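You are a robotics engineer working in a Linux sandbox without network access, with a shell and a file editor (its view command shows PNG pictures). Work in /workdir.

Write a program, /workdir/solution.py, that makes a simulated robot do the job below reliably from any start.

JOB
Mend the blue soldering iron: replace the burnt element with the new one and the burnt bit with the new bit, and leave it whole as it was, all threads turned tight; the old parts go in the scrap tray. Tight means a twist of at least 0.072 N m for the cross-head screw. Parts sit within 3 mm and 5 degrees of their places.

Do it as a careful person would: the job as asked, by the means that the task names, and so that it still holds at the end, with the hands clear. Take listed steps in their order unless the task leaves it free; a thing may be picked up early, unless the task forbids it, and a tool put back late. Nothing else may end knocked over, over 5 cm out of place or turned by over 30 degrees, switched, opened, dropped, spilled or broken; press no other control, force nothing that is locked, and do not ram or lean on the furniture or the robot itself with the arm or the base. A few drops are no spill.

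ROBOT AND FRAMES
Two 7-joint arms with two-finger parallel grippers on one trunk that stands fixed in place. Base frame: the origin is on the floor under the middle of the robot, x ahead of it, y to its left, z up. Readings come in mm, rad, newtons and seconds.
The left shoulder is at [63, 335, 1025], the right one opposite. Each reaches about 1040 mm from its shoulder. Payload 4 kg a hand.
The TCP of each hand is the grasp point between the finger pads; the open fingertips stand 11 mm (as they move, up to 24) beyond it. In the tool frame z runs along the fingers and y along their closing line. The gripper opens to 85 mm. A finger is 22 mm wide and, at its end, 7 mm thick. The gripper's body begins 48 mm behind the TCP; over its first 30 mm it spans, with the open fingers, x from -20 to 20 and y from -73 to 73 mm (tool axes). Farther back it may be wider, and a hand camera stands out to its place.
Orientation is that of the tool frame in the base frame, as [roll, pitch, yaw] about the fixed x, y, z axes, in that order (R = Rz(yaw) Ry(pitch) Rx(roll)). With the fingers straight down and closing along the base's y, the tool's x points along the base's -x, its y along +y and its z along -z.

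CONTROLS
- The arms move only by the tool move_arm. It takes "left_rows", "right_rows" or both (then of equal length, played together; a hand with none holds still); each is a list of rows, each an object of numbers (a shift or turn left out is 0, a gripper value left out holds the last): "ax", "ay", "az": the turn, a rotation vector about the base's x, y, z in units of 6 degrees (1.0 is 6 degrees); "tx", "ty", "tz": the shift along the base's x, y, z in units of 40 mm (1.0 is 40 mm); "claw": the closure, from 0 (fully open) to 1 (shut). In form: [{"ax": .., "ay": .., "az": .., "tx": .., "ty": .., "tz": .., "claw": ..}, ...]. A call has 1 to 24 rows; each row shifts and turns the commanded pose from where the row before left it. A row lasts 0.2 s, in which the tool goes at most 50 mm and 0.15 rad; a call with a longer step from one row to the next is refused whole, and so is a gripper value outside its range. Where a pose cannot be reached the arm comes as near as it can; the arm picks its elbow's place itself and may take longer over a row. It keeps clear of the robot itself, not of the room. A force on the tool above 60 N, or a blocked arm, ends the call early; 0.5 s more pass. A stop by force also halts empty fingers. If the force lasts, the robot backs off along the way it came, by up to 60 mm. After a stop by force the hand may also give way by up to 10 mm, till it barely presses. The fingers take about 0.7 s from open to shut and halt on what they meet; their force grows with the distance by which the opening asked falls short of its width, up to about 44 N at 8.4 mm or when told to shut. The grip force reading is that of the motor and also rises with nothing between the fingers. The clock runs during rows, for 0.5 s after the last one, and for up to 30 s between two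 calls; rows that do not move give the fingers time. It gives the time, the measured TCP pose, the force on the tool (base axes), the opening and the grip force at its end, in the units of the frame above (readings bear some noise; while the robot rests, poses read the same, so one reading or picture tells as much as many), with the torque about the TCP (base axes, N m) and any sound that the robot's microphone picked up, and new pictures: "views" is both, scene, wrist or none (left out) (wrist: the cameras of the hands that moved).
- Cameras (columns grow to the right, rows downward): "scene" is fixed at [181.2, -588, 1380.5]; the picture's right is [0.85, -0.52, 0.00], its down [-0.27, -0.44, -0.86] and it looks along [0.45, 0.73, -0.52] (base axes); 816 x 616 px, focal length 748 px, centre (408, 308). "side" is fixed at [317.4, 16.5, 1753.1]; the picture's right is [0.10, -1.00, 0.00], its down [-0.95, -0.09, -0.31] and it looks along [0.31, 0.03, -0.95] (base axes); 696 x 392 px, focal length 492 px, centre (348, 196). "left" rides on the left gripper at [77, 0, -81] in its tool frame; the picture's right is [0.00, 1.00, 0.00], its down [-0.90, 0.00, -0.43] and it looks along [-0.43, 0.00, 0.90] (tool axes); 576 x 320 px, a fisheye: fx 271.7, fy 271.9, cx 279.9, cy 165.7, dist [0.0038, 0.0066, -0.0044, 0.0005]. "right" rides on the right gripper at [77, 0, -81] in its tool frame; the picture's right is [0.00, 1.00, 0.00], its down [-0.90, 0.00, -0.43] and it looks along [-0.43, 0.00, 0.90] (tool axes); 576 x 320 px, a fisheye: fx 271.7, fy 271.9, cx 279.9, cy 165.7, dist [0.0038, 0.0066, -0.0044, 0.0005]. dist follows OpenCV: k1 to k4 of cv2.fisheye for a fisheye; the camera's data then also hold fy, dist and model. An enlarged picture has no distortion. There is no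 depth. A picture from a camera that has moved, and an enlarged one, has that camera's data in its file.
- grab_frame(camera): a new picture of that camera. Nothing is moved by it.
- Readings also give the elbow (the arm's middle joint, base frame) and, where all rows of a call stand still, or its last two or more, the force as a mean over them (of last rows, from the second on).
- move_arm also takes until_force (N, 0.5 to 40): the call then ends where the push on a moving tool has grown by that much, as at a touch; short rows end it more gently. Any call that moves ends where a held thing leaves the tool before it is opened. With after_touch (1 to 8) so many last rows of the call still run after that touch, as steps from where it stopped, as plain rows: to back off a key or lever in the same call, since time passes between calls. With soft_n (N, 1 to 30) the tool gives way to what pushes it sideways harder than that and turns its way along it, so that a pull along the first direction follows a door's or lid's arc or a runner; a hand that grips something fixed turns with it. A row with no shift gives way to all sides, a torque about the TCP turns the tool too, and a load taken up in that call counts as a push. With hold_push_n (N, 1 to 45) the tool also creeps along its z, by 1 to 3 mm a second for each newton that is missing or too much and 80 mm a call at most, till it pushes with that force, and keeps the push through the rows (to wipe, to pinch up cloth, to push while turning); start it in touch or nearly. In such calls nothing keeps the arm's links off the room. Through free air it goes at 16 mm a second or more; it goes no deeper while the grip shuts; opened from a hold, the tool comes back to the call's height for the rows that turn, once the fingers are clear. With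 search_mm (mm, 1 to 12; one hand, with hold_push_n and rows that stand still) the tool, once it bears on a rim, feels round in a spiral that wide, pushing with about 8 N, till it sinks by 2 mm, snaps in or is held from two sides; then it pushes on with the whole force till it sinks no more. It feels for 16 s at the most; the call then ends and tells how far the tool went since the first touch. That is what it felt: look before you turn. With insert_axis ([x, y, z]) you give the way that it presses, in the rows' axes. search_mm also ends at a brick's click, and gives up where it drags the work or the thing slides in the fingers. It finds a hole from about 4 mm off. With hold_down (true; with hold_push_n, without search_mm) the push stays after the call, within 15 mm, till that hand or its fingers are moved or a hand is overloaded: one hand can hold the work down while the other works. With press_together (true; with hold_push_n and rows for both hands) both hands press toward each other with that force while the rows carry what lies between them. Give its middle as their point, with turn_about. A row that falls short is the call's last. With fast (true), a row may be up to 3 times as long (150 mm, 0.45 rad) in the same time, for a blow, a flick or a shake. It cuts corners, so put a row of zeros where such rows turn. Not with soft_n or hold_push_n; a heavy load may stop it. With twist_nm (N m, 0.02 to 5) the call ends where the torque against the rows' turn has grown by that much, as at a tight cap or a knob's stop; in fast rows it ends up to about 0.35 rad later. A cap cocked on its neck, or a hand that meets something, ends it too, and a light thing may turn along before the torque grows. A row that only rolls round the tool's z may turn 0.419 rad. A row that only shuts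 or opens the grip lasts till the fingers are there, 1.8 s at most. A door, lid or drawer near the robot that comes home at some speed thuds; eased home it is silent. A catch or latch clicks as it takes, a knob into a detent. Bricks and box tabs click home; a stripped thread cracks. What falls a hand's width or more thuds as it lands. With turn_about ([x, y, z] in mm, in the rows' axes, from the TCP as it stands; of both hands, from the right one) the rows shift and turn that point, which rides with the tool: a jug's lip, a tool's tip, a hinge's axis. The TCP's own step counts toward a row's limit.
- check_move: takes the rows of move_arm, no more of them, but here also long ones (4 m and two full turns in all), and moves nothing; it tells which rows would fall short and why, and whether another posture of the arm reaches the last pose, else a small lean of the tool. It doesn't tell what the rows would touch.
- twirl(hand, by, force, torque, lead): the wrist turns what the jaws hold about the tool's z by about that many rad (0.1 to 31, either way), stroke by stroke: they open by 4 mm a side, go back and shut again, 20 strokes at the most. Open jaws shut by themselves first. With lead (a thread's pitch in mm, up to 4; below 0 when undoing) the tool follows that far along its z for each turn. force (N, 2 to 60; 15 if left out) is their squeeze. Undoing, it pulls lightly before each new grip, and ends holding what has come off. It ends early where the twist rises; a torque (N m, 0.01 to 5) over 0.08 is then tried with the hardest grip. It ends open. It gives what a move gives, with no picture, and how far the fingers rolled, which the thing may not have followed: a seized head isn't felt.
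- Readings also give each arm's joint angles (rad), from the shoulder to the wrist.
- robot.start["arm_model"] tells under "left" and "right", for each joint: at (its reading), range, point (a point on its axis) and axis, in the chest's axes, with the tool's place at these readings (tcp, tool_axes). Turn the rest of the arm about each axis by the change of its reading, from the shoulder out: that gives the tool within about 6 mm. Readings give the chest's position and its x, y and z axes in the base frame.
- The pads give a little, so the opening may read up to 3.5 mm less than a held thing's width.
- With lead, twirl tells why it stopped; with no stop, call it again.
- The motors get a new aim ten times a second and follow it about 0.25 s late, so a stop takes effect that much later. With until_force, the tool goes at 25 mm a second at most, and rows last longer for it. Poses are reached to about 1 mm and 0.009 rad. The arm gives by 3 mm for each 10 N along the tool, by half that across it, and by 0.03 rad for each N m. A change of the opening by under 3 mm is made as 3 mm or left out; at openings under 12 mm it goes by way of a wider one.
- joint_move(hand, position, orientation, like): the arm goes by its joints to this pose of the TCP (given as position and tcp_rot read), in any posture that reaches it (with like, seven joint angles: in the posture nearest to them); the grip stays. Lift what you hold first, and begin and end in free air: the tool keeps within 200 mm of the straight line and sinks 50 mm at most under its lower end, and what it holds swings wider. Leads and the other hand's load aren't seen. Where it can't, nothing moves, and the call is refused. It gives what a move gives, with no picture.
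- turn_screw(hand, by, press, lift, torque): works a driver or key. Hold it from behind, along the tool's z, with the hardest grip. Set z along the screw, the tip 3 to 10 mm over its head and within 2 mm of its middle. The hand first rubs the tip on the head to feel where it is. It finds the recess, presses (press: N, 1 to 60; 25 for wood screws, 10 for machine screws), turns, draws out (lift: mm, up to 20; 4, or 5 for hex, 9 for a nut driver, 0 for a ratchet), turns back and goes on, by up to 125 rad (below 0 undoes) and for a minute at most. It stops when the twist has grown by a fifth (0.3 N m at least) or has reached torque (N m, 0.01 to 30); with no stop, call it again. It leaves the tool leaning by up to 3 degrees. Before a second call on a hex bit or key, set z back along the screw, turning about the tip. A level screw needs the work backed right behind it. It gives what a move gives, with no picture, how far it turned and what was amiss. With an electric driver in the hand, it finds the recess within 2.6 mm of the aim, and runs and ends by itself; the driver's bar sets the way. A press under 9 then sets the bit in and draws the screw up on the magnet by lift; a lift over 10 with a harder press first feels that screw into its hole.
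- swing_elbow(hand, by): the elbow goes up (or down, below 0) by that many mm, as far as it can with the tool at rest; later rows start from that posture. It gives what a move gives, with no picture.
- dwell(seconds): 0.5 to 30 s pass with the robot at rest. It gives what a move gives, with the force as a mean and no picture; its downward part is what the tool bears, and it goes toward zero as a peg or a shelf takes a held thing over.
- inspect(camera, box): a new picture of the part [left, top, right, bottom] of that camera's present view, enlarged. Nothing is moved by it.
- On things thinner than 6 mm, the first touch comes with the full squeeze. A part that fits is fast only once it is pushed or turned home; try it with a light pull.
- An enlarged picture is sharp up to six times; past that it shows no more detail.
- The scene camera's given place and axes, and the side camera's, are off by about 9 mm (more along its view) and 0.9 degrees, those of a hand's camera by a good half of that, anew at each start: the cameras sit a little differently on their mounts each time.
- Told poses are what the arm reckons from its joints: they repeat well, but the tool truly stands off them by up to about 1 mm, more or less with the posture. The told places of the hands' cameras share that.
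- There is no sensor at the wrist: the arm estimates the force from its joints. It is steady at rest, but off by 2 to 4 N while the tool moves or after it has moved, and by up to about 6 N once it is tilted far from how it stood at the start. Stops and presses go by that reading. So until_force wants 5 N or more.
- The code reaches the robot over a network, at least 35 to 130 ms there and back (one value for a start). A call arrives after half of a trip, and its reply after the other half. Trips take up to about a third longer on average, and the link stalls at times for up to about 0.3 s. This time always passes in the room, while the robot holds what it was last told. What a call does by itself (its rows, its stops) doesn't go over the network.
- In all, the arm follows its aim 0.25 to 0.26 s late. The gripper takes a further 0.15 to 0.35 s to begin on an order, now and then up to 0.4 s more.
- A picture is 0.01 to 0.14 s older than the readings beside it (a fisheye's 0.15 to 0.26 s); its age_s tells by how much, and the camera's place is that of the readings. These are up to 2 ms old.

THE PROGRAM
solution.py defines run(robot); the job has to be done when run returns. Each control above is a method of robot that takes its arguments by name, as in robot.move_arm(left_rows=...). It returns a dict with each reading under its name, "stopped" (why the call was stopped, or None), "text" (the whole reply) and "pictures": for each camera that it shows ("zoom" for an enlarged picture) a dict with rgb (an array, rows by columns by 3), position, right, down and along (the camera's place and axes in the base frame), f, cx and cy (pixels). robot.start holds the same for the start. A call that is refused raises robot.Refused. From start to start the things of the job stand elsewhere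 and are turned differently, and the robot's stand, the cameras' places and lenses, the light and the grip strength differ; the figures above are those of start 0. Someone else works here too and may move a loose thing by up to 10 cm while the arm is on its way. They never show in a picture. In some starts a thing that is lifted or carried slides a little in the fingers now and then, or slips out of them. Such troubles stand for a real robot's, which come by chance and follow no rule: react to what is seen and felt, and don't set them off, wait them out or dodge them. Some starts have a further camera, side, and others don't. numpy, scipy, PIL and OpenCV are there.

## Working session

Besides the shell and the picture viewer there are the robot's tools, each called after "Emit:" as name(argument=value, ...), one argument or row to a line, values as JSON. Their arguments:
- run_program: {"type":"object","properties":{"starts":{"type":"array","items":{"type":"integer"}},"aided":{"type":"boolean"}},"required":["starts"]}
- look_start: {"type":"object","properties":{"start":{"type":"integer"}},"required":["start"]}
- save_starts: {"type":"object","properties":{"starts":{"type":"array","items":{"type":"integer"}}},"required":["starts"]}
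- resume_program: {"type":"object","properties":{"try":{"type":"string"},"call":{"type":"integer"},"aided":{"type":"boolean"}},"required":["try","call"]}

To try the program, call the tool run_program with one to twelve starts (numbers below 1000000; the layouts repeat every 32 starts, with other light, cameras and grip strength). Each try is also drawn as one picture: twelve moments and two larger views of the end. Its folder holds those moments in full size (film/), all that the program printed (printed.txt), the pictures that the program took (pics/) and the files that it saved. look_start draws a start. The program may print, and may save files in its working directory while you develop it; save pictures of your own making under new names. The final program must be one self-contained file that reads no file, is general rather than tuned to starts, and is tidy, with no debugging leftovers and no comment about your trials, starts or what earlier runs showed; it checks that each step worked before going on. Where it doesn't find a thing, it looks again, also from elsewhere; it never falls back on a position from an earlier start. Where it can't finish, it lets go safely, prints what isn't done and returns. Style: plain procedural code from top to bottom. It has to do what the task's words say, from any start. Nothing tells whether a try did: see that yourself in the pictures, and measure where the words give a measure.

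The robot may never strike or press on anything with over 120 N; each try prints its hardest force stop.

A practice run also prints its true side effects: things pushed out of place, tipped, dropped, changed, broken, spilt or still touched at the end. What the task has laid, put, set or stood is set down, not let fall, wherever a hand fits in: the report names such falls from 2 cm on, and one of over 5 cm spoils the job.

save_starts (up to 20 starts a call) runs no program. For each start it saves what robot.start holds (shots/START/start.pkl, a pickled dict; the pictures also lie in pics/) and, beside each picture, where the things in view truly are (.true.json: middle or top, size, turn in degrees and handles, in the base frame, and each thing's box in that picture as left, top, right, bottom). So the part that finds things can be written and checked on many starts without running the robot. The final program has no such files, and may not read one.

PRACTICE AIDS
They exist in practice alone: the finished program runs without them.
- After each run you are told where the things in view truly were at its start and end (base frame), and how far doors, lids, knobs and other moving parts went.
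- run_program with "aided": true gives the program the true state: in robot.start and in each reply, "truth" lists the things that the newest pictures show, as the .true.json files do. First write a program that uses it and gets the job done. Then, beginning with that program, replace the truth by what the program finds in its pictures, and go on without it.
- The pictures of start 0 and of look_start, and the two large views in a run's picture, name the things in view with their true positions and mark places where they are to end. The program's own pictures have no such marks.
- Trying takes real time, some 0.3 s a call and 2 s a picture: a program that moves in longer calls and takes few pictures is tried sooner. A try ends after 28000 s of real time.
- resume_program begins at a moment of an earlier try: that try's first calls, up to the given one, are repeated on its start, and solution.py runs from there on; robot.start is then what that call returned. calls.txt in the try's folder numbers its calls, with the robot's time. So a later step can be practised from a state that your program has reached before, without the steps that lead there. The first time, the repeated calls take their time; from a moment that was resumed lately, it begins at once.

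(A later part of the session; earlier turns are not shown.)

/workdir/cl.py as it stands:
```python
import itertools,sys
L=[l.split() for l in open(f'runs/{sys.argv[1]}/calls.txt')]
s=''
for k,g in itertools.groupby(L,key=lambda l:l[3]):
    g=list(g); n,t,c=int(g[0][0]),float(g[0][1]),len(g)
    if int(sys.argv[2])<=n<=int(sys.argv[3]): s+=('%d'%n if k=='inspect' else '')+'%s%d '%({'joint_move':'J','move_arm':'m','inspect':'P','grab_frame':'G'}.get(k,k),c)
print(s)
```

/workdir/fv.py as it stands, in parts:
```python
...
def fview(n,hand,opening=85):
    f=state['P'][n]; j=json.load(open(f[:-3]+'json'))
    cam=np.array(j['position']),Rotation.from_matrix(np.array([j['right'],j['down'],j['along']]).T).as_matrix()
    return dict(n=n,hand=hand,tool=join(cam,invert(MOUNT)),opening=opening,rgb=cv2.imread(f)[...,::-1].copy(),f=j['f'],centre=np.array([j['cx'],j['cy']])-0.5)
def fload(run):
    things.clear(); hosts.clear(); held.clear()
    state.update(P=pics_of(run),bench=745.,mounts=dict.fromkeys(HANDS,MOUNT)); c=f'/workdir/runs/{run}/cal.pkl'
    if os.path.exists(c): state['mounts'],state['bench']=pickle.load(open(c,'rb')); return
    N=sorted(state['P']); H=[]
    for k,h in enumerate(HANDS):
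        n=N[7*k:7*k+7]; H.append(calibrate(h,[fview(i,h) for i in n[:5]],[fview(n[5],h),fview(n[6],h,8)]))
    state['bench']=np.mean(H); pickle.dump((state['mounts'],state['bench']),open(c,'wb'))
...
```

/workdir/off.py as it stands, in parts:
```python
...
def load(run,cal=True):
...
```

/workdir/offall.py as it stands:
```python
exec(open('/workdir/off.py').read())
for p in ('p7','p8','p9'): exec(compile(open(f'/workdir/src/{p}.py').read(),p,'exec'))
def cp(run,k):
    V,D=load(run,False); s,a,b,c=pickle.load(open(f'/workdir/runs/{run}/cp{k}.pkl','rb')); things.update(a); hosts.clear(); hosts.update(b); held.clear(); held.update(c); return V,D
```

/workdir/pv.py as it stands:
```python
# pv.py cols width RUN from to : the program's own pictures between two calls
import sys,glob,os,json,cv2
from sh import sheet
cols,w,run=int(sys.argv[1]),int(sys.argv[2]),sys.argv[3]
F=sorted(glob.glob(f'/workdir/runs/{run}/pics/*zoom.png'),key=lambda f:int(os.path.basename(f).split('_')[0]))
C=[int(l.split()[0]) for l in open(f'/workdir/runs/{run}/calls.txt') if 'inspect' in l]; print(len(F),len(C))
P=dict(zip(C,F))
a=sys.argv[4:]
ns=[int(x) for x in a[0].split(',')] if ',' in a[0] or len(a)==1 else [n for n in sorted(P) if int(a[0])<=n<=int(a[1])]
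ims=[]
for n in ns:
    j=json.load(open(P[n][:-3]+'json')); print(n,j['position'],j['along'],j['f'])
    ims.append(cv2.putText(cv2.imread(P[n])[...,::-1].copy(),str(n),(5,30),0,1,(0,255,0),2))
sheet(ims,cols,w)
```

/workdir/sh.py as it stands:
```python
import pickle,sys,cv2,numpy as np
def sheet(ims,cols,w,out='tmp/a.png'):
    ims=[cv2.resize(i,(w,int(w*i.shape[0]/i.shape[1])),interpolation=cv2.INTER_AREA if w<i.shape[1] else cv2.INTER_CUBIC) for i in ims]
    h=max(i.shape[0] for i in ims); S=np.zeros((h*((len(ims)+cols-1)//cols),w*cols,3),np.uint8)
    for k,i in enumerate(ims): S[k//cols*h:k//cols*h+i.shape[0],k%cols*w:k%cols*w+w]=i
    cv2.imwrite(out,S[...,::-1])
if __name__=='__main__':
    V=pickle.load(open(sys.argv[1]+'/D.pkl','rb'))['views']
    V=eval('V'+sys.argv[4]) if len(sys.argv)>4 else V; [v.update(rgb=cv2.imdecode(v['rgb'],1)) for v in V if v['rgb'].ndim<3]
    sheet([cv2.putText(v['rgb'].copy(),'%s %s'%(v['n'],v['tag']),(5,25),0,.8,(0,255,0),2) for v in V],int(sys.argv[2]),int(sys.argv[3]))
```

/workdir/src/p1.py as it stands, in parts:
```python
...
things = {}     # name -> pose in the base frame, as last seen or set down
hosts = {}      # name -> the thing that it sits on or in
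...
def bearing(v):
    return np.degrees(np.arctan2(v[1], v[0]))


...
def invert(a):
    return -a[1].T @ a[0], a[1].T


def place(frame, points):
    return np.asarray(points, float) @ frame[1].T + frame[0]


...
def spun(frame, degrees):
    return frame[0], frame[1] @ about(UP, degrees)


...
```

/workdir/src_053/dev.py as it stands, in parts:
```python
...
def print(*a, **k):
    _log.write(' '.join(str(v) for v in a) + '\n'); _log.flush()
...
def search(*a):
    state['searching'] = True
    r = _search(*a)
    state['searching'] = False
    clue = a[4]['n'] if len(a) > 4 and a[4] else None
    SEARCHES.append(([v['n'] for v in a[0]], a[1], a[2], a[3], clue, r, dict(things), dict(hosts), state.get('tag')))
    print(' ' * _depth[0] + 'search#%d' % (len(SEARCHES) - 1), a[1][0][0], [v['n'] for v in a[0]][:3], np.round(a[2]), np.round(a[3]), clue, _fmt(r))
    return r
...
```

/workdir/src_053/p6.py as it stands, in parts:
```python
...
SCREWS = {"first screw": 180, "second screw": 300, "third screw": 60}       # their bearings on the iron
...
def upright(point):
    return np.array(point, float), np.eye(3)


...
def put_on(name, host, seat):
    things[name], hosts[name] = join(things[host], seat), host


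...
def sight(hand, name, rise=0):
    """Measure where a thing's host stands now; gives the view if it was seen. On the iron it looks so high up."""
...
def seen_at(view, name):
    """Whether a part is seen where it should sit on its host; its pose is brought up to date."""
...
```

```bash
cd /workdir && cat t_w4.py; cat t_s1.py; cat mk.sh; python cl.py 051_start1011 480 700; cat runs/051_start1011/printed.txt | head -20
```

```text
exec(open('/workdir/fv.py').read())
W=pickle.load(open('tmp/W.pkl','rb')); R=pickle.load(open('tmp/W2.pkl','rb')); S=pickle.load(open('tmp/S.pkl','rb'))
RN={(r['run'],r['n']):r for r in R}; out=[]; last=None
for run,n,fr,name in W:
    if run!=last: state.update(P=pics_of(run),bench=740.,mounts=dict.fromkeys(HANDS,MOUNT)); last=run
    v=fview(n,'right',60); mouth=place(fr,22*heading(SCREWS[name])); z=v['f']/np.linalg.norm(camera(v)[0]-mouth)
    pts=mouth+np.outer((0,0.8,1.6),unit((camera(v)[0]-mouth)*(1,1,0))); rgb=np.log(sample(blurred(v,0.4*z),project(v,pts))+5)
    ring=np.array([mouth+1.3*heading(b) for b in range(0,360,45)])
    C=RN[run,n]['C']; out.append((run,n,(rgb[:,2]-rgb[:,0]).max(),rate_colour([v],pts,'blue',0.4).max(),rate_colour([v],ring,'blue',0.4).max(),C[:,3].max(),RN[run,n]['hole'].mean()/RN[run,n]['ring'].mean()))
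A=np.array([o[2:] for o in out]); ab=(A[:,3]<0.225)&(A[:,4]<0.35)
print(ab.sum())
for j in range(3): print('absent',np.sort(A[ab,j])[:10],'present',np.sort(A[~ab,j])[-10:])
print([o[:2] for o in sorted([o for o,a in zip(out,ab) if not a],key=lambda o:-o[4])[:8]])
S=[r for r in S if r['kind']=='screw' and r['host']=='iron']; b=np.array([np.log((r['rgb'][:,2]+5)/(r['rgb'][:,0]+5)).max() for r in S]); pr=np.array([r['q'][1]>0.35 for r in S]); c=np.array([r['blue'].max() for r in S])
print('absent',np.sort(b[~pr])[:24],'present',np.sort(b[pr])[-10:]); print('absent',np.sort(c[~pr])[:24],'present',np.sort(c[pr])[-10:])
# seen_at on present screws and on vacant holes, from the dev runs
import os; os.environ['OMP_NUM_THREADS']=os.environ['OPENBLAS_NUM_THREADS']='1'
exec(open('/workdir/offall.py').read())
from multiprocessing import Pool
SHAPES['screw2']=dict(SHAPES['screw'],rims=[(0,0,19,2.7),(0,0,18,4.5),(0,0,9.5,4.5)])
def measure(v,f):
    out=[refine([v],[(k,f)],s)[1] for k in ('screw','screw2') for s in ((0.7,0.7,1.5,0.7,0.7,0),(1.3,1.3,1,3,3,0))]
    return out
def job(run):
    cv2.setNumThreads(1)
    try: F=pickle.load(open(f'runs/{run}/F.pkl','rb'))
    except Exception: return []
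    V,D=load(run,False); VN={v['n']:v for v in V}; out=[]
    for ns,tools,parts,spread,r,th,hd in F:
        if spread[:3]!=(0.7,0.7,1.5): continue
        v=dict(VN[ns[0]],tool=tools[0]); things.clear(); things.update(th); held.clear(); kind,f=parts[0]
        host='iron' if on_iron(f) else 'rack' if kind=='screw' else 'spares'
        if kind!='screw': out.append(dict(run=run,n=ns[0],kind=kind,host=host,q=[r[1]],there=None)); continue
        cases=[(f,None)]
        seats=[screw_seat(s,LOOSE) for s in SCREWS] if host=='iron' else [upright((h,0,12.5)) for h in (-60,-30,0)]
        for s in seats:
            g=join(things[host],s)
            if all(np.linalg.norm((g[0]-o[0])[:2])>8 for n,o in things.items() if 'screw' in n): cases.append((g,False))
        for g,there in cases:
            mouth=np.r_[g[0][:2],things[host][0][2]+22*(host=='rack')]; px=project(v,mouth)
            if there is False and ((px<15).any() or (px>560).any() or behind_fingers(v,mouth[None])[0] or any(behind_part(v,mouth[None]+0.3*UP,kind_of(n),o)[0] for n,o in things.items())): continue
            z=v['f']/np.linalg.norm(camera(v)[0]-mouth); k=int(14*z); c=project(v,mouth+4*UP).astype(int)
            crop=cv2.resize(np.pad(v['rgb'],((k,k),(k,k),(0,0)))[c[1]:c[1]+2*k,c[0]:c[0]+2*k],(120,120))
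            toward=unit((camera(v)[0]-mouth)*(1,1,0)); pts=mouth+np.outer((0,0.8,1.6),toward)
            out.append(dict(run=run,n=ns[0],kind=kind,host=host,q=measure(v,g),there=there,crop=crop,rgb=sample(blurred(v,0.4*z),project(v,pts)),blue=rate_colour([v],pts,'blue',0.4)))
    return out
R=[os.path.basename(os.path.dirname(f)) for f in sorted(glob.glob('runs/0[2-5]*/F.pkl')) if f[5:8]>='028']
with Pool(2) as P: W=sum(P.map(job,R,1),[])
pickle.dump(W,open('tmp/S.pkl','wb')); print(len(W))
#!/bin/bash
# usage: mk.sh LAST "SKIP" "RESUME"
cd /workdir
cat src/p[1-9].py src/dev.py > solution.py
cat drops.py >> solution.py; echo "LAST=${1:-99}; SKIP=[${2}]; RESUME=${3:-None}" >> solution.py
python -c "import ast;ast.parse(open('/workdir/solution.py').read())" && wc -l solution.py
487P1 J7 m1 J2 498P1 m7 J1 507P2 m10 519P1 J2 m1 J2 525P1 m5 J10 541P2 m10 553P1 m1 555P1 m1 557P1 J15 m2 575P1 J1 577P1 J2 580P1 J5 586P1 J1 588P1 J3 m1 593P1 J5 599P1 J3 603P1 J3 607P1 J6 614P1 J6 621P1 J10 m1 633P1 J2 636P1 J2 639P1 J4 644P1 J2 647P1 J1 649P1 J1 651P1 J8 660P1 J1 662P1 J1 m1 665P1 J1 667P1 J1 669P1 J5 675P1 J7 683P1 J3 687P1 J3 691P1 J7 m1 700P1 
Trouble in putting in the third screw: the third screw could not be taken
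Trouble in putting in the third screw: the third screw could not be taken
Trouble in putting in the third screw: the third screw could not be taken
Trouble in putting in the third screw: the third screw could not be taken
Trouble in putting in the third screw: the third screw could not be taken
Trouble in putting in the third screw: the third screw could not be taken
Not done: putting in the third screw; putting in the second screw; putting in the first screw; tightening the screws; fitting the new bit.
```

```bash
cd /workdir && cat > t_r11.py <<'E'
exec(open('/workdir/fv.py').read())
fload('051_start1011')
V=[fview(n,'left',17) for n in (553,555,557)]
f,q=search(V[:1],[('rack',upright((0,0,0)))],(689,-175),(60,60)); print(f[0],bearing(f[1][:,0]),q)
if f[1][1,0]>0: f=spun(f,180)
for v in V:
    things.clear(); hosts.clear(); things['rack']=f
    for n,h in zip(SCREWS,(-60,-30,0)): put_on(n,'rack',upright((h,0,12.5)))
    look=lambda *a:v
    print(v['n'],sight('left','third screw') is not None,things['rack'][0],[ (n,seen_at(v,n),place(invert(things['rack']),things[n][0])) for n in SCREWS])
E
python t_r11.py; python cl.py 051_start1010 150 420; cat runs/051_start1010/printed.txt; cat t_w3.py
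```

```text
[ 635.88 -163.64  738.08] -69.07836670663114 0.8605070965932616
553 True [ 636.12 -163.83  737.86] [('first screw', np.True_, array([-59.75,  -0.06,  12.41])), ('second screw', np.True_, array([-30.05,  -0.  ,  12.42])), ('third screw', np.True_, array([ 0.8 , -0.57, 12.52]))]
555 True [ 636.02 -163.82  738.02] [('first screw', np.True_, array([-59.55,   0.13,  12.57])), ('second screw', False, array([-30. ,  -0. ,  12.5])), ('third screw', np.True_, array([ 0.25, -0.17, 12.59]))]
557 True [ 635.89 -163.96  738.01] [('first screw', False, array([-60. ,  -0. ,  12.5])), ('second screw', False, array([-30. ,  -0. ,  12.5])), ('third screw', np.True_, array([ 0.85, -0.36, 12.58]))]
150P3 m2 155P2 m1 158P1 m1 160P1 m7 168P1 m9 178P1 m9 188P1 m7 196P1 m8 205P1 m9 215P1 m9 225P1 m8 234P1 m6 241P1 m1 J4 247P2 m1 250P3 m2 255P2 m1 258P1 m1 260P1 m6 267P1 m6 274P1 m7 282P1 m8 291P1 m6 298P1 m8 307P1 m6 314P1 m7 322P1 m7 330P1 m1 J11 343P2 m1 346P3 m2 351P2 m1 354P1 m1 356P1 m7 364P1 m7 372P1 m7 380P1 m8 389P1 m7 397P1 m8 406P1 m8 415P1 m7 
Trouble in tightening the screws: the second screw or the driver's tip is not seen
Trouble in tightening the screws: the second screw or the driver's tip is not seen
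Trouble in tightening the screws: the second screw or the driver's tip is not seen
Trouble in tightening the screws: the second screw or the driver's tip is not seen
Trouble in tightening the screws: the second screw or the driver's tip is not seen
The iron is mended.
import pickle,numpy as np,cv2
from sh import sheet
R=pickle.load(open('tmp/W2.pkl','rb')); np.set_printoptions(precision=2,suppress=True,linewidth=170)
for r in R:
    C=r['C']; r['old']=C[np.argmax(C[:,1]*C[:,2])]; r['new']=C[np.argmax(C[:,1]*C[:,3]*(C[:,4]<=0))]
    r['dark']=r['hole'].mean()/r['ring'].mean()
for run in dict.fromkeys(r['run'] for r in R):
    S=[r for r in R if r['run']==run]; o=np.array([r['old'] for r in S]); n=np.array([r['new'] for r in S]); d=np.array([r['dark'] for r in S])
    print('%-14s %3d q %s q2 %s score %s dark %s differ %d lat %.2f %.2f'%(run,len(S),np.percentile(o[:,2],(0,10,50)),np.percentile(n[:,3],(0,10,50)),np.percentile(n[:,1],(0,10,50)).round(),np.percentile(d,(0,10,50)),(abs(o[:,0]-n[:,0])>1).sum(),np.median(abs(np.diff(o[:,5]))),np.median(abs(np.diff(n[:,6])))))
def show(S):
    sheet([cv2.putText(cv2.putText(cv2.resize(r['crop'],(240,240)),'%s %d'%(r['run'].replace('_start',' '),r['n']),(2,14),0,0.5,(0,255,0),1),'h%.1f/%.1f q%.2f %.2f s%.0f d%.2f'%(r['old'][0],r['new'][0],r['old'][2],r['new'][3],r['new'][1],r['dark']),(2,232),0,0.42,(0,255,0),1) for r in S],7,220)
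show(sorted(R,key=lambda r:r['new'][3])[:28]+sorted(R,key=lambda r:r['dark'])[:7])
```

```bash
cd /workdir && cat src/dev.py; ls runs/051_start1011; sed -n 535,560p runs/051_start1011/calls.txt; wc drops.py
```

```text
# ================= development only
import pickle
np.set_printoptions(precision=2, suppress=True, linewidth=200)
TRUE = {}
PEEK = True
LOG = []
MOVES = []
_call = call
def call(name, **args):
    if time.time() > state.get('until', 1e18): state['until'] = 1e18; raise TimeUp()
    r = _call(name, **args)
    state['calls'] = state.get('calls', 0) + 1
    seen = {}
    for t in r.get('truth') or []:
        seen.setdefault(t['name'], []).append(t)
    TRUE.update(seen)
    if 'left_position' in r and name != 'inspect': MOVES.append((state['calls'], name, r['time_s'], {k: r[k] for k in r if k.startswith(('left_', 'right_'))}))
    if r.get('stopped'): print('   STOP', state['calls'], name, r['stopped'].replace('the force on the tool changed by as much as was asked','TOUCH').split('; the commanded')[0][:130])
    extra = [l for l in r['text'].split('\n') if not l.startswith(('left_', 'right_', 'chest', 'time_s', 'stopped', 'truth', 'left joints', 'right joints', 'stops so far')) and l.strip()]
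    if extra and name not in ('inspect', 'grab_frame'): print('   TEXT', name, [e[:200] for e in extra])
    return r
_snap = snap
def snap(hand, box):
    before = state['now']['time_s']
    v = _snap(hand, box)
    if state['now']['time_s'] == before and not state.get('warned'): print('INSPECT HAS NO READINGS'); state['warned'] = 1
    v['n'] = state['calls']; v['tag'] = state.get('tag'); v['true'] = {k: list(t) for k, t in TRUE.items()}
    v['things'] = dict(things); v['hosts'] = dict(hosts); v['held'] = dict(held)
    LOG.append(dict(v, rgb=cv2.imencode('.jpg', v['rgb'], [cv2.IMWRITE_JPEG_QUALITY, 97, cv2.IMWRITE_JPEG_SAMPLING_FACTOR, cv2.IMWRITE_JPEG_SAMPLING_FACTOR_444])[1]))
    return v
def say(tag, h):
    print(tag, 'c', state['calls'], 't', state['now']['time_s'], h, pose(h)[0], 'F', reading(h, 'wrist_force'), 'M', reading(h, 'moment'), 'w', width(h), 'q', reading(h, 'joint angles'))
def dump():
    keys = ('hand', 'tool', 'opening', 'f', 'centre', 'rgb', 'n', 'tag', 'true', 'things', 'held', 'posture', 'box', 'hosts')
    pickle.dump(dict(views=[{k: v[k] for k in keys} for v in LOG], true=TRUE, moves=MOVES, hosts=hosts, stations=[v['n'] for v in stations], searches=SEARCHES, revisits=REVISITS, state={k: v for k, v in state.items() if k not in ('robot', 'now', 'first views')},
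                     now={k: v for k, v in state['now'].items() if k != 'pictures'}, things=things, held=held), open('D.pkl', 'wb'))
_log = open('log.txt', 'w')
def print(*a, **k):
    _log.write(' '.join(str(v) for v in a) + '\n'); _log.flush()
def nearest(name, xy):
    return min(TRUE[name], key=lambda t: np.hypot(*(np.array(t['centre'][:2]) - xy[:2])))
def _fmt(x):
    if isinstance(x, tuple) and len(x) == 2 and isinstance(x[1], np.ndarray) and x[1].shape == (3, 3):
        return '<%s z%s>' % (np.round(x[0], 1), np.round(x[1][:, 2], 3))
    if isinstance(x, np.ndarray) and x.ndim == 2: return ''
    if isinstance(x, dict): return 'view%s' % x.get('n') if 'rgb' in x else str(x)
    if isinstance(x, (list, tuple)): return '(' + ','.join(_fmt(v) for v in x[:4]) + (',..)' if len(x) > 4 else ')')
    if isinstance(x, (float, np.floating)): return '%.2f' % x
    return str(x)
_depth = [0]
def trace(name, after=None, args=True, pre=False):
    f = globals()[name]
    def g(*a, **k):
        if pre: print(' ' * _depth[0] + '>' + name, _fmt(a) if args else '', 'c', state.get('calls'), 't', state['now']['time_s'])
        _depth[0] += 1
        try: r = f(*a, **k)
        finally: _depth[0] -= 1
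        if not pre or r is not None or after: print(' ' * _depth[0] + name, _fmt(a) if args and not pre else '', '->', _fmt(r), after(r, *a, **k) if after else '')
        return r
    globals()[name] = g
FITS = []
_refine = refine
def refine(views, parts, spread):
    r = _refine(views, parts, spread)
    if not state.get('searching') and parts[0][0] != 'pad':
        FITS.append(([v['n'] for v in views], [v['tool'] for v in views], parts, tuple(spread), r, dict(things), {h: (n, join(pose(h), g)) for h, (n, g) in held.items()}))
        print(' ' * _depth[0] + 'fit#%d' % (len(FITS) - 1), 'v', [v['n'] for v in views], [k for k, _ in parts[:2]], 'q %.2f' % r[1], 'd', (r[0][0] - parts[0][1][0]) @ parts[0][1][1], np.degrees(turn_between(parts[0][1][1], r[0][1])) @ parts[0][1][1])
    return r
_search = search
def search(*a):
    state['searching'] = True
    r = _search(*a)
    state['searching'] = False
    clue = a[4]['n'] if len(a) > 4 and a[4] else None
    SEARCHES.append(([v['n'] for v in a[0]], a[1], a[2], a[3], clue, r, dict(things), dict(hosts), state.get('tag')))
    print(' ' * _depth[0] + 'search#%d' % (len(SEARCHES) - 1), a[1][0][0], [v['n'] for v in a[0]][:3], np.round(a[2]), np.round(a[3]), clue, _fmt(r))
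    return r
SEARCHES, REVISITS = [], []
_changes = changes
def changes(before, view):
    r = _changes(before, view); REVISITS.append((before['n'], view['n']))
    print(' ' * _depth[0] + 'revisit', before['n'], view['n'], int(r.sum()))
    return r
class TimeUp(Exception): pass
_rate = rate_routes
_begin = begin_route
def begin_route(hand, routes, opening, skip=(), extra=0, near=None, limit=12):
    c, p = _rate(hand, routes, opening, skip, near); b = int(np.argmin(c + extra))
    if c[b] > 2.5: print(' ' * _depth[0] + 'route', hand, b, 'cost %.1f' % c[b], routes[b][0][0], p[b])
    globals()['rate_routes'] = lambda *a: (c, p)
    try: return _begin(hand, routes, opening, skip, extra, None, limit)
    finally: globals()['rate_routes'] = _rate
TN = {'old bit': 'burnt bit', 'old element': 'burnt element', 'driver': 'cross screwdriver'}
def truth(name, p):
    n = 'cross-head screw' if 'screw' in name else TN.get(name, name)
    if n not in TRUE: return ''
    t = nearest(n, p); return 'TRUE %s %s tilt %s yaw %s' % (t['centre'], t.get('foot_top_z'), t.get('tilt'), t.get('yaw'))
def hf(h): return join(pose(h), held[h][1]) if h in held else None
for n in ('take', 'lay_in_the_open', 'set_in_the_open', 'deliver', 'pass_driver', 'drive', 'hunt'): trace(n, pre=True, args=n != 'deliver')
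trace('choose_grip', args=False)
trace('grip_and_lift', args=False, after=lambda r, h, *a: 'w %s F %s' % (width(h), reading(h, 'wrist_force')))
trace('lower_into', args=False, after=lambda r, h, g, d: 'foot-goal %s F %s %s' % (hf(h)[0] - g[0], reading(h, 'wrist_force'), truth(held[h][0], g[0])))
trace('stroke', args=False, after=lambda r, n, *a, **k: 't %s %s' % (state['now']['time_s'], truth(n, things[n][0])))
_spin = spin_driver
def spin_driver(axis, degrees, rise=0, **how):
    if rise: print('  pressed', 'tip-head', (place(pose('left'), driver_tip()) - place(things[state['screw']], (0, 0, 19))), 'F', reading('left', 'wrist_force'), 'M', reading('left', 'moment'), how, 'undone %.2f' % undone[state['screw']])
    r = _spin(axis, degrees, rise, **how)
    if rise and PEEK:
        look('right', place(things[state['screw']], (0, 0, 20)), 20); print('  PEEK', state['calls'], truth(state['screw'], things[state['screw']][0]), truth('driver', things[state['screw']][0]))
    if rise: print('  spun', 'tip-head', (place(pose('left'), driver_tip()) - place(things[state['screw']], (0, 0, 19))), 'F', reading('left', 'wrist_force'), 'M', reading('left', 'moment'))
    return r
_drive = drive
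def drive(name, way):
    state['screw'] = name
    return _drive(name, way)
_js = joint_step
def joint_step(hand, angles):
    r = _js(hand, angles)
    if not r: print('  JOINT STEP FAILED', hand, reading(hand, 'joint angles'), angles)
    if r and hand in held and np.linalg.norm(pose(hand)[0] - state['lifted']) > 50: force_drop(hand, 'way')
    return r
trace('take_stations', args=False, after=lambda r, *a: 'lean %.1f' % np.degrees(np.arccos(-r[2, 2])))
trace('confirm')
trace('watch', args=False, after=lambda r, *a: 'tip %s grip %s' % (driver_tip(), place(held['left'][1], (0, 0, 43))))
DROPS = {}
def force_drop(hand, when):
    if state['tag'] == 'survey': return
    key = (int(state['tag']), when)
    plan = DROPS.get(str([round(v) for v in state['robot'].start['left_position']]), [])
    if hand in held and key in plan:
        plan.remove(key)
        print('FORCED DROP', key, held[hand][0], hf(hand)[0])
        set_fingers(hand, 50); call('dwell', seconds=1)
        if (key[0], 'fake') in plan:
            name = held.pop(hand)[0]; put_on(name, 'iron', screw_seat(name, LOOSE)); park(hand); raise Fake()
        check_grip(hand, 'left the tool')
class Fake(Exception): pass
_gl = grip_and_lift
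def grip_and_lift(hand, *a):
    r = _gl(hand, *a)
    state['lifted'] = pose(hand)[0]
    if r: force_drop(hand, 'lift')
    return r
_sg = see_grasp
def see_grasp(hand, *a, **k):
    force_drop(hand, 'route')
    return _sg(hand, *a, **k)
_hunt = hunt
def hunt(name, *p):
    try: _hunt(name, *p)
    finally: print('HUNTED', name, _fmt(things.get(name)), [(t['centre'], t['tilt'], t['yaw']) for t in TRUE.get('cross-head screw' if 'screw' in name else TN.get(name, name), [])])
_dump = dump
def dump():
    _dump(); pickle.dump(FITS, open('F.pkl', 'wb'))
def traced(step):
    def g(*a):
        import traceback
        try: return step(*a)
        except Exception:
            print(traceback.format_exc()[-900:]); dump(); raise
    return g
def run(robot):
    import traceback, copy
    t0 = time.time()
    state.update(robot=robot, now=robot.start, bench=745.0, mounts=dict.fromkeys(HANDS, MOUNT), calls=0)
    first = 0; lost = []
    if RESUME:
        first = RESUME[1]; s, a, b, c = pickle.load(open('/workdir/runs/%s/cp%d.pkl' % RESUME, 'rb'))
        state.update(s); things.update(a); hosts.update(b); held.update(c)
    else: state['arms'] = robot.start['arm_model']
    try:
        for k, (title, step, args) in enumerate(steps()):
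            if k < first or k in SKIP: continue
            if k > LAST: break
            pickle.dump(({k: v for k, v in state.items() if k not in ('robot', 'now', 'first views')}, things, hosts, held), open('cp%d.pkl' % k, 'wb'))
            print('=== step', k, title, 'call', state['calls'], 't', state['now']['time_s'], 'real', int(time.time() - t0))
            state['tag'] = 'survey' if k == 0 else str(k)
            drill = str([round(v) for v in robot.start['left_position']]) in DROPS
            if drill:
                if k == 11 and any('screw' in str(n) for n in lost) or args and args[0] in lost: continue
                if time.time() - t0 > 5000: break
                state['until'] = time.time() + (2000 if k in (2, 11) else 900)
                try: ok = attempt(title, traced(step), args)
                except Fake: ok = True
                except TimeUp: ok = False; print('TIME UP'); clear_hands()
                state['until'] = 1e18; dump()
                if not ok:
                    print('GAVE UP'); lost.append(args and args[0])
                    if k in (0, 2, 7) or k in (3, 4, 5, 6) and hosts.get(args[0]) == 'iron': break
            elif not attempt(title, traced(step), args): print('GAVE UP'); break
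        print('=== END call', state['calls'], 't', state['now']['time_s'], 'real', int(time.time() - t0))
        pickle.dump(({k: v for k, v in state.items() if k not in ('robot', 'now', 'first views')}, things, hosts, held), open('cpend.pkl', 'wb'))
    except Exception:
        print(traceback.format_exc()[-1500:])
    dump()
cal.pkl
calls.txt
film
film.png
pics
printed.txt
solution.py
535 1116.3 s joint_move
536 1118.9 s joint_move
537 1121.5 s joint_move
538 1123.6 s joint_move
539 1125.4 s joint_move
540 1127.0 s joint_move
541 1127.4 s inspect
542 1129.2 s inspect
543 1130.2 s move_arm
544 1133.6 s move_arm
545 1134.4 s move_arm
546 1135.1 s move_arm
547 1135.9 s move_arm
548 1136.7 s move_arm
549 1137.5 s move_arm
550 1139.6 s move_arm
551 1140.8 s move_arm
552 1142.2 s move_arm
553 1142.7 s inspect
554 1146.3 s move_arm
555 1146.8 s inspect
556 1150.4 s move_arm
557 1150.8 s inspect
558 1154.6 s joint_move
559 1157.7 s joint_move
560 1160.0 s joint_move
1 0 1 drops.py
```

```bash
cd /workdir && cat drops.py; cat src_052/p[1-9].py src/dev.py drops.py > solution.py; echo 'LAST=5; SKIP=[]; RESUME=None' >> solution.py; python -c "import ast;ast.parse(open('solution.py').read())"; sed -i 's/^PEEK = True/PEEK = False/' solution.py
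```

```text
(no output)
```

Emit:
run_program(
  starts=[1011],
  aided=true,
)

```text
start 1011: the program ran to its end; ended at 1193 s after 581 calls; force stops 0; side effects: none; picture: runs/052_start1011/film.png
truly, at the start (base frame, mm): new element middle [657.0, -28.0, 789.0], turned -162.0 degrees; new bit middle [487.0, 91.0, 777.0], turned -86.0 degrees; cross-head screw middle [586.0, 1.0, 882.0], turned -90.0 degrees; cross-head screw middle [586.0, 39.0, 882.0], turned -90.0 degrees; cross-head screw middle [553.0, 20.0, 882.0], turned -90.0 degrees; burnt element middle [575.0, 20.0, 918.0], turned -90.0 degrees; burnt bit middle [575.0, 20.0, 977.0], turned -90.0 degrees; iron scrap top [610.0, -368.0, 744.0], turned -75.0 degrees; cross screwdriver middle [446.0, -153.0, 755.0], turned 57.0 degrees; spares block middle [483.0, 136.0, 751.0], turned -86.0 degrees; screw block middle [641.0, -166.0, 751.0], turned -70.0 degrees
truly, at the end (base frame, mm): new element middle [657.0, -28.0, 789.0], turned -162.0 degrees; new bit middle [487.0, 91.0, 777.0], turned -86.0 degrees; cross-head screw middle [632.0, -135.0, 761.0], turned 165.0 degrees; cross-head screw middle [641.0, -164.0, 761.0], turned -119.0 degrees; cross-head screw middle [620.0, -106.0, 761.0], turned 104.0 degrees; burnt element middle [575.0, 20.0, 918.0], turned -90.0 degrees; burnt bit middle [616.0, -390.0, 748.0], turned -74.0 degrees; iron scrap top [610.0, -367.0, 744.0], turned -75.0 degrees; scrap tray middle [610.0, -367.0, 752.0], turned -75.0 degrees
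```

```bash
cd /workdir && awk '/=== step 3/,0' runs/052_start1011/log.txt | cut -c1-220; python - <<'E'
import json,glob
for st in (19,):
    f=sorted(glob.glob(f'/workdir/shots/{st}/pics/*scene*true.json'))
    print(f); print([(t['name'],t.get('centre')) for t in json.load(open(f[0]))] if isinstance(json.load(open(f[0])),list) else str(json.load(open(f[0])))[:1500])
E
```

```text
=== step 3 taking out the first screw call 479 t 1006.4 real 996
>take (first screw,(<[ 620.5 -109.8  752.5] z[-0. -0.  1.]>)) c 479 t 1006.4
 choose_grip  -> (4.09,right,(66,11.50,(-11.40,0,23.60)),[ 0.84  1.03 -0.17  2.16 -1.11 -1.3   0.03]) 
  fit#228 v [488] ['iron', 'element'] q 0.85 d [-0.61  0.22  1.29] [0.   0.   0.23]
  fit#229 v [488] ['screw'] q 0.33 d [-0.13 -0.06 -0.44] [ 0.   -0.04  0.  ]
 confirm (right,first screw,0) -> True 
 grip_and_lift  -> True w 8.8 F [1.2 0.6 1.5]
take  -> right 
>deliver  c 493 t 1038.0
  JOINT STEP FAILED right [ 1.04  0.93 -0.08  2.   -1.32 -1.57  0.11] [ 1.14  1.26  0.03  1.76 -1.51 -1.98  0.04]
  fit#230 v [497] ['pivot', 'rack'] q 0.96 d [-0.55  0.16 -0.39] [0.   0.   0.05]
  search#10 rack [497] [ 647. -180.] [110 110] None (<[ 641.3 -165.5  739.6] z[-0. -0.  1.]>,0.96)
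 confirm (right,rack,0) -> True 
 fit#231 v [498] ['pivot', 'screw'] q 0.65 d [ 0.37 -0.01  0.37] [-0.   -0.01 -0.  ]
 fit#232 v [498] ['pivot', 'screw'] q 0.64 d [ 0.18 -0.04  0.68] [-0.   -0.2  -0.02]
 lower_into  -> True foot-goal [ 0.09  0.33 -1.33] F [-1.6 -0.6  6.4] TRUE [620.0, -110.0, 762.0] [752.0, 771.0] tilt 0 yaw 104.0
 fit#233 v [509] ['pivot', 'rack'] q 0.92 d [-0.16  0.43  0.11] [0.   0.   0.01]
 search#11 rack [509] [ 646. -180.] [110 110] None (<[ 641.6 -165.2  739.7] z[-0. -0.  1.]>,0.92)
 fit#234 v [509] ['screw'] q 0.53 d [-0.1   0.07 -0.4 ] [-0.01 -0.03  0.  ]
confirm (right,first screw,0) -> True 
=== step 4 taking out the second screw call 516 t 1080.4 real 1060
>take (second screw,(<[ 631.2 -137.1  752.2] z[-0. -0.  1.]>)) c 516 t 1080.4
 choose_grip  -> (3.76,right,(66,11.50,(-11.40,0,23.60)),[-0.32  1.58 -0.69  0.4  -0.3   1.79  2.03]) 
  fit#235 v [520] ['iron', 'element'] q 0.83 d [-0.2  -0.73  1.17] [ 0.   -0.    0.26]
  fit#236 v [520] ['screw'] q 0.62 d [ 0.06  0.02 -0.2 ] [0.01 0.02 0.  ]
 confirm (right,second screw,0) -> True 
 grip_and_lift  -> True w 9.2 F [ 0.5  0.2 -0.9]
take  -> right 
>deliver  c 526 t 1097.4
  fit#237 v [528] ['pivot', 'rack'] q 0.86 d [ 0.78 -0.32 -0.08] [ 0.   0.  -0.1]
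  search#12 rack [528] [ 647. -179.] [110 110] None (<[ 641.6 -166.1  739.7] z[ 0. -0.  1.]>,0.86)
 confirm (right,rack,0) -> True 
 fit#238 v [529] ['pivot', 'screw'] q 0.76 d [-0.29  0.04 -0.06] [-0.   0.3 -0. ]
 fit#239 v [529] ['pivot', 'screw'] q 0.27 d [ 4.   -0.35  3.2 ] [0.03 3.44 0.03]
 lower_into  -> True foot-goal [ 0.41 -0.33  0.09] F [ 1.5 -0.8  6.1] TRUE [632.0, -138.0, 761.0] [752.0, 771.0] tilt 0 yaw 165.0
 fit#240 v [538] ['pivot', 'rack'] q 0.83 d [ 0.45 -0.19  0.23] [ 0.    0.   -0.04]
 search#13 rack [538] [ 647. -180.] [110 110] None (<[ 641.6 -166.6  739.9] z[-0. -0.  1.]>,0.83)
 fit#241 v [538] ['screw'] q 0.59 d [ 0.24  0.06 -0.29] [0.01 0.06 0.  ]
confirm (right,second screw,0) -> True 
=== step 5 taking out the third screw call 540 t 1120.9 real 1098
>take (third screw,(<[ 641.6 -166.6  752.4] z[-0. -0.  1.]>)) c 540 t 1120.9
 choose_grip  -> (5.15,left,(74,11.50,(-11.70,0,22.10)),[ 1.28  1.17  0.24  1.71 -1.09 -0.97  0.14]) 
 route left 9 cost 3.1 [592.98 109.95 922.01] [-0.47  1.15 -0.67  1.37 -0.72  1.16  2.19]
  fit#242 v [544] ['iron', 'element'] q 0.81 d [ 0.21  0.08 -1.07] [ 0.    0.   -0.02]
  fit#243 v [544] ['screw'] q 0.60 d [-0.    0.   -0.13] [-0.02  0.    0.  ]
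 confirm (left,third screw,0) -> True 
 grip_and_lift  -> True w 8.8 F [ 0.8 -4.8 -3. ]
take  -> left 
>deliver  c 551 t 1138.6
 route left 26 cost 3.1 [ 555.76 -150.68  804.74] [ 1.19  1.16  0.1   1.7  -1.06 -1.07  0.2 ]
  fit#244 v [563] ['pivot', 'rack'] q 0.91 d [-0.67  0.2  -0.33] [0.   0.   0.23]
  search#14 rack [563] [ 647. -181.] [110 110] None (<[ 641.5 -165.9  739.5] z[-0. -0.  1.]>,0.91)
 confirm (left,rack,0) -> True 
 fit#245 v [564] ['pivot', 'screw'] q 0.60 d [ 0.19 -0.05  0.31] [0.   0.41 0.  ]
 fit#246 v [564] ['pivot', 'screw'] q 0.28 d [4.17 0.31 3.48] [-0.05  1.36 -0.11]
 lower_into  -> True foot-goal [ 0.57 -0.18 -0.64] F [ 1.7 -3.7  0.1] TRUE [641.0, -167.0, 762.0] [752.0, 771.0] tilt 0 yaw -119.0
 fit#247 v [575] ['pivot', 'rack'] q 0.86 d [-3.28  1.25 -0.41] [0.   0.   0.08]
 search#15 rack [575] [ 647. -180.] [110 110] None (<[ 641.5 -162.3  739.1] z[ 0. -0.  1.]>,0.86)
 fit#248 v [575] ['screw'] q 0.52 d [-0.2   0.02 -0.  ] [-0.   -0.04 -0.  ]
confirm (left,third screw,0) -> True 
=== END call 579 t 1192.8 real 1164
['/workdir/shots/19/pics/000_scene.true.json']
{'time_s': 0.0, 'things': [{'name': 'new element', 'centre': [657.0, -28.0, 789.0], 'size': [60.0, 60.0, 99.0], 'yaw': -162.0, 'tilt': 0, 'foot_top_z': [740.0, 839.0], 'box': [394, 256, 433, 295]}, {'name': 'new bit', 'centre': [487.0, 91.0, 777.0], 'size': [8.0, 8.0, 62.0], 'yaw': -86.0, 'tilt': 0, 'foot_top_z': [746.0, 808.0], 'box': [314, 373, 323, 380]}, {'name': 'cross-head screw', 'centre': [586.0, 1.0, 882.0], 'size': [9.0, 9.0, 19.0], 'yaw': -90.0, 'tilt': 0, 'foot_top_z': [872.0, 891.0], 'box': [383, 300, 390, 308]}, {'name': 'cross-head screw', 'centre': [586.0, 39.0, 882.0], 'size': [9.0, 9.0, 19.0], 'yaw': -90.0, 'tilt': 0, 'foot_top_z': [872.0, 891.0], 'box': [354, 296, 361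, 304]}, {'name': 'cross-head screw', 'centre': [553.0, 20.0, 882.0], 'size': [9.0, 9.0, 19.0], 'yaw': -90.0, 'tilt': 0, 'foot_top_z': [872.0, 891.0], 'box': [365, 323, 372, 330]}, {'name': 'burnt element', 'centre': [575.0, 20.0, 918.0], 'size': [60.0, 60.0, 99.0], 'yaw': -90.0, 'tilt': 0, 'foot_top_z': [869.0, 968.0], 'box': [348, 288, 394, 333]}, {'name': 'burnt bit', 'centre': [575.0, 20.0, 977.0], 'size': [8.0, 8.0, 62.0], 'yaw': -90.0, 'tilt': 0, 'foot_top_z': [946.0, 1008.0], 'box': [363, 292, 371, 303]}, {'name': 'iron scrap', 'top': [610.0, -368.0, 744.0], 'size': [114.0, 154.0], 'yaw': -75.0}, {'name': 'cross screwdriver', 'centre': [446.0, -153.0, 755.0], 'size': [204.0, 34.0, 31.0], 'yaw': 57.0, 'tilt': 0, 'foot_top_z': [740.0, 771.0], 'handles': [[415.0, -200.0, 755.0]], 'box': [42
```

```bash
cd /workdir && python - <<'E'
import pickle,numpy as np
np.set_printoptions(precision=2,suppress=True,linewidth=170)
D=pickle.load(open('runs/052_start1011/D.pkl','rb'))
for c,n,t,r in D['moves']:
    if 562<=c<=576: print(c,n,t,r['left_position'],np.degrees(r['left_tcp_rot']),r['left_wrist_force'],r['left_gripper_width'])
print({k:v[0] for k,v in D['things'].items()})
E
python pv.py 3 520 052_start1011 563,564,575
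```

```text
562 joint_move 1164.1 [555.4, -150.8, 804.3] [-179.56  -74.2   -11.  ] [0.7, -2.0, -2.6] 8.8
565 move_arm 1167.8 [556.3, -150.3, 805.5] [178.59 -73.91  -8.77] [1.0, -2.1, -1.9] 8.8
566 move_arm 1171.1 [623.6, -162.9, 803.9] [178.82 -73.91  -9.28] [-0.2, -2.0, -1.3] 8.8
567 move_arm 1171.9 [624.9, -163.4, 798.5] [178.88 -73.97  -9.4 ] [0.0, -2.7, -2.4] 8.8
568 move_arm 1172.7 [623.5, -162.2, 795.2] [178.88 -73.91  -9.51] [0.4, -2.2, -1.8] 8.8
569 move_arm 1173.4 [623.6, -162.2, 792.7] [178.88 -73.97  -9.51] [0.1, -2.0, -2.0] 8.8
570 move_arm 1174.2 [624.5, -162.9, 793.2] [178.71 -73.97  -9.28] [0.2, -2.3, -1.8] 8.8
571 move_arm 1175.0 [624.4, -162.8, 792.9] [178.76 -73.91  -9.4 ] [0.2, -2.2, -1.7] 8.8
572 move_arm 1177.2 [624.6, -162.8, 780.2] [179.28 -74.03  -9.8 ] [1.7, -3.7, 0.1] 8.8
573 move_arm 1178.4 [623.8, -162.1, 778.6] [179.28 -74.08  -9.8 ] [0.8, -3.2, -0.5] 17.2
574 move_arm 1179.8 [571.2, -152.6, 793.2] [179.22 -73.91  -9.68] [1.3, -2.0, -2.0] 17.2
576 joint_move 1183.8 [572.2, -152.0, 900.0] [179.34 -73.91  -9.8 ] [0.3, -2.5, -2.8] 17.2
{'iron': array([575.16,  20.39, 881.26]), 'old element': array([575.16,  20.39, 868.76]), 'tray': array([ 612.25, -366.64,  737.3 ]), 'rack': array([ 641.49, -162.38,  739.15]), 'spares': array([483.79, 136.03, 739.11]), 'new bit': array([487.16,  91.16, 745.11]), 'new element': array([657.28, -27.22, 738.7 ]), 'leaflet': array([800.24,  20.57, 739.98]), 'old bit': array([ 648.11, -387.94,  757.23]), 'driver': array([ 385.67, -238.32,  756.71]), 'first screw': array([ 620.42, -106.08,  751.25]), 'second screw': array([ 631.24, -134.29,  751.35]), 'third screw': array([ 641.46, -162.58,  751.65])}
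103 103
563 [499.2, -141.1, 899.9] [0.7378, -0.1371, -0.6609] 362.6
564 [499.1, -141.2, 900.1] [0.738, -0.1371, -0.6608] 1097.7
575 [515.8, -142.9, 889.2] [0.7355, -0.1389, -0.6632] 360.8
```

View /workdir/tmp/a.png

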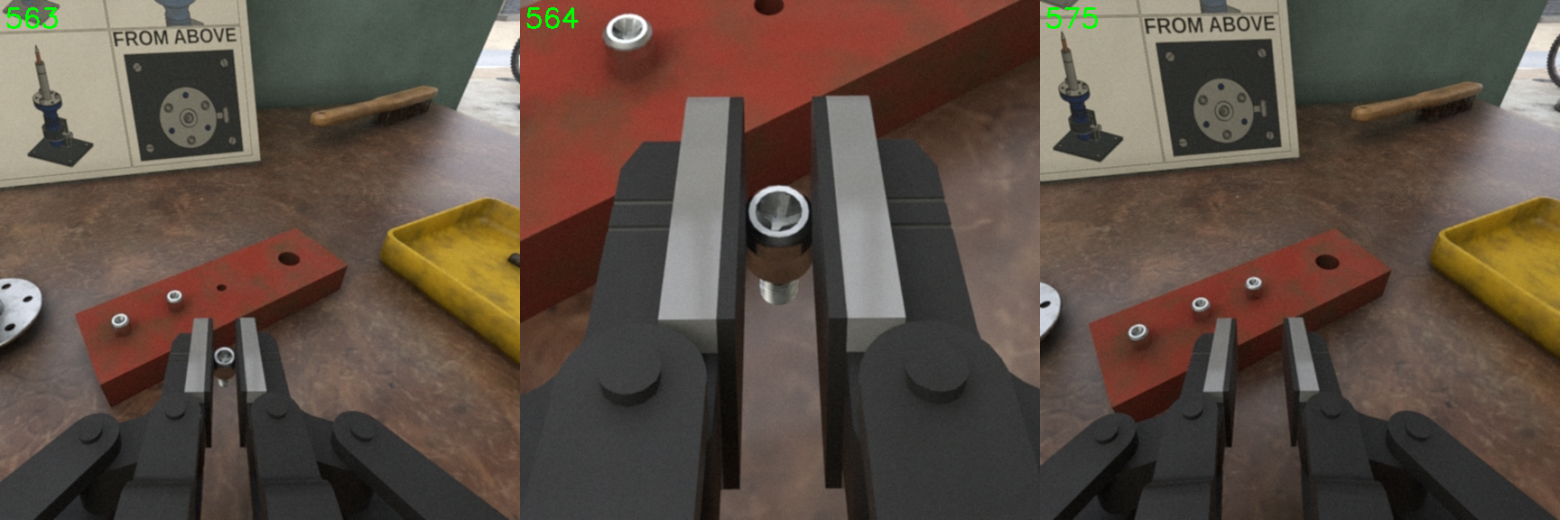

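```bash
cd /workdir && sed -i 's/^PEEK = True/PEEK = False/' src/dev.py && ./mk.sh 12
```

```text
2044 solution.py
```

Emit:
run_program(
  starts=[1010,1011,25,30],
  aided=true,
)

```text
start 1010: the program ran to its end; ended at 2352 s after 1147 calls; force stops 0; side effects: none; picture: runs/053_start1010/film.png
truly, at the start (base frame, mm): new element middle [546.0, 307.0, 760.0], turned -113.0 degrees; new bit middle [622.0, 177.0, 777.0], turned -105.0 degrees; cross-head screw middle [586.0, 39.0, 882.0], turned -90.0 degrees; cross-head screw middle [553.0, 20.0, 882.0], turned -90.0 degrees; burnt element middle [575.0, 20.0, 918.0], turned -90.0 degrees; burnt bit middle [575.0, 20.0, 977.0], turned -90.0 degrees; iron scrap top [652.0, -376.0, 744.0], turned -96.0 degrees; cross screwdriver middle [467.0, -197.0, 755.0], turned 123.0 degrees
truly, at the end (base frame, mm): new element middle [575.0, 20.0, 918.0], turned 30.0 degrees; new bit middle [575.0, 19.0, 977.0], turned -107.0 degrees; cross-head screw middle [586.0, 1.0, 882.0], turned 114.0 degrees; cross-head screw middle [586.0, 39.0, 882.0], turned -35.0 degrees; cross-head screw middle [553.0, 20.0, 882.0], turned 70.0 degrees; burnt element middle [653.0, -391.0, 764.0], turned -135.0 degrees; burnt bit middle [654.0, -345.0, 748.0], turned 84.0 degrees; iron scrap top [653.0, -374.0, 744.0], turned -96.0 degrees; cross screwdriver middle [465.0, -198.0, 755.0], turned 122.0 degrees

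start 1011: the program ran to its end; ended at 2452 s after 1195 calls; force stops 0; side effects: none; picture: runs/053_start1011/film.png
truly, at the start (base frame, mm): new element middle [657.0, -28.0, 789.0], turned -162.0 degrees; new bit middle [487.0, 91.0, 777.0], turned -86.0 degrees; cross-head screw middle [586.0, 1.0, 882.0], turned -90.0 degrees; cross-head screw middle [586.0, 39.0, 882.0], turned -90.0 degrees; cross-head screw middle [553.0, 20.0, 882.0], turned -90.0 degrees; burnt element middle [575.0, 20.0, 918.0], turned -90.0 degrees; burnt bit middle [575.0, 20.0, 977.0], turned -90.0 degrees; iron scrap top [610.0, -368.0, 744.0], turned -75.0 degrees; cross screwdriver middle [446.0, -153.0, 755.0], turned 57.0 degrees; spares block middle [483.0, 136.0, 751.0], turned -86.0 degrees; screw block middle [641.0, -166.0, 751.0], turned -70.0 degrees
truly, at the end (base frame, mm): new element middle [575.0, 20.0, 918.0], turned -150.0 degrees; new bit middle [575.0, 20.0, 977.0], turned -66.0 degrees; cross-head screw middle [586.0, 1.0, 882.0], turned 84.0 degrees; cross-head screw middle [586.0, 39.0, 882.0], turned 74.0 degrees; cross-head screw middle [553.0, 20.0, 882.0], turned 42.0 degrees; burnt element middle [608.0, -354.0, 764.0], turned 146.0 degrees; burnt bit middle [618.0, -395.0, 748.0], turned 105.0 degrees; iron scrap top [610.0, -367.0, 744.0], turned -75.0 degrees; scrap tray middle [610.0, -367.0, 752.0], turned -75.0 degrees

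start 25: the program ran to its end; ended at 2569 s after 1240 calls; force stops 0; side effects: none; picture: runs/053_start25/film.png
truly, at the start (base frame, mm): new element middle [527.0, 274.0, 760.0], turned 77.0 degrees; new bit middle [681.0, 174.0, 777.0], turned -72.0 degrees; cross-head screw middle [636.0, -49.0, 882.0], turned -90.0 degrees; cross-head screw middle [636.0, -11.0, 882.0], turned -90.0 degrees; burnt element middle [625.0, -30.0, 918.0], turned -90.0 degrees; burnt bit middle [625.0, -30.0, 977.0], turned -90.0 degrees; iron scrap top [778.0, -393.0, 744.0], turned -110.0 degrees; cross screwdriver middle [561.0, -228.0, 755.0], turned 125.0 degrees
truly, at the end (base frame, mm): new element middle [625.0, -30.0, 918.0], turned -30.0 degrees; new bit middle [625.0, -31.0, 977.0], turned -78.0 degrees; cross-head screw middle [636.0, -49.0, 882.0], turned 4.0 degrees; cross-head screw middle [636.0, -11.0, 882.0], turned 51.0 degrees; cross-head screw middle [603.0, -30.0, 882.0], turned 63.0 degrees; burnt element middle [785.0, -376.0, 764.0], turned 110.0 degrees; burnt bit middle [769.0, -420.0, 748.0], turned 68.0 degrees; iron scrap top [778.0, -392.0, 744.0], turned -110.0 degrees

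start 30: the program ran to its end; ended at 2355 s after 1132 calls; force stops 0; side effects: none; picture: runs/053_start30/film.png
truly, at the start (base frame, mm): new element middle [561.0, 94.0, 789.0], turned 141.0 degrees; new bit middle [687.0, 287.0, 777.0], turned -108.0 degrees; cross-head screw middle [636.0, 89.0, 882.0], turned -90.0 degrees; cross-head screw middle [603.0, 70.0, 882.0], turned -90.0 degrees; burnt element middle [625.0, 70.0, 918.0], turned -90.0 degrees; burnt bit middle [625.0, 70.0, 977.0], turned -90.0 degrees; iron scrap top [679.0, -315.0, 744.0], turned -80.0 degrees; cross screwdriver middle [499.0, -156.0, 755.0], turned 87.0 degrees
truly, at the end (base frame, mm): new element middle [625.0, 70.0, 918.0], turned 150.0 degrees; new bit middle [625.0, 70.0, 977.0], turned -120.0 degrees; cross-head screw middle [636.0, 51.0, 882.0], turned 107.0 degrees; cross-head screw middle [636.0, 89.0, 882.0], turned 76.0 degrees; cross-head screw middle [603.0, 70.0, 882.0], turned 63.0 degrees; burnt element middle [675.0, -291.0, 764.0], turned 128.0 degrees; burnt bit middle [685.0, -350.0, 748.0], turned -83.0 degrees; iron scrap top [680.0, -315.0, 744.0], turned -80.0 degrees
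```

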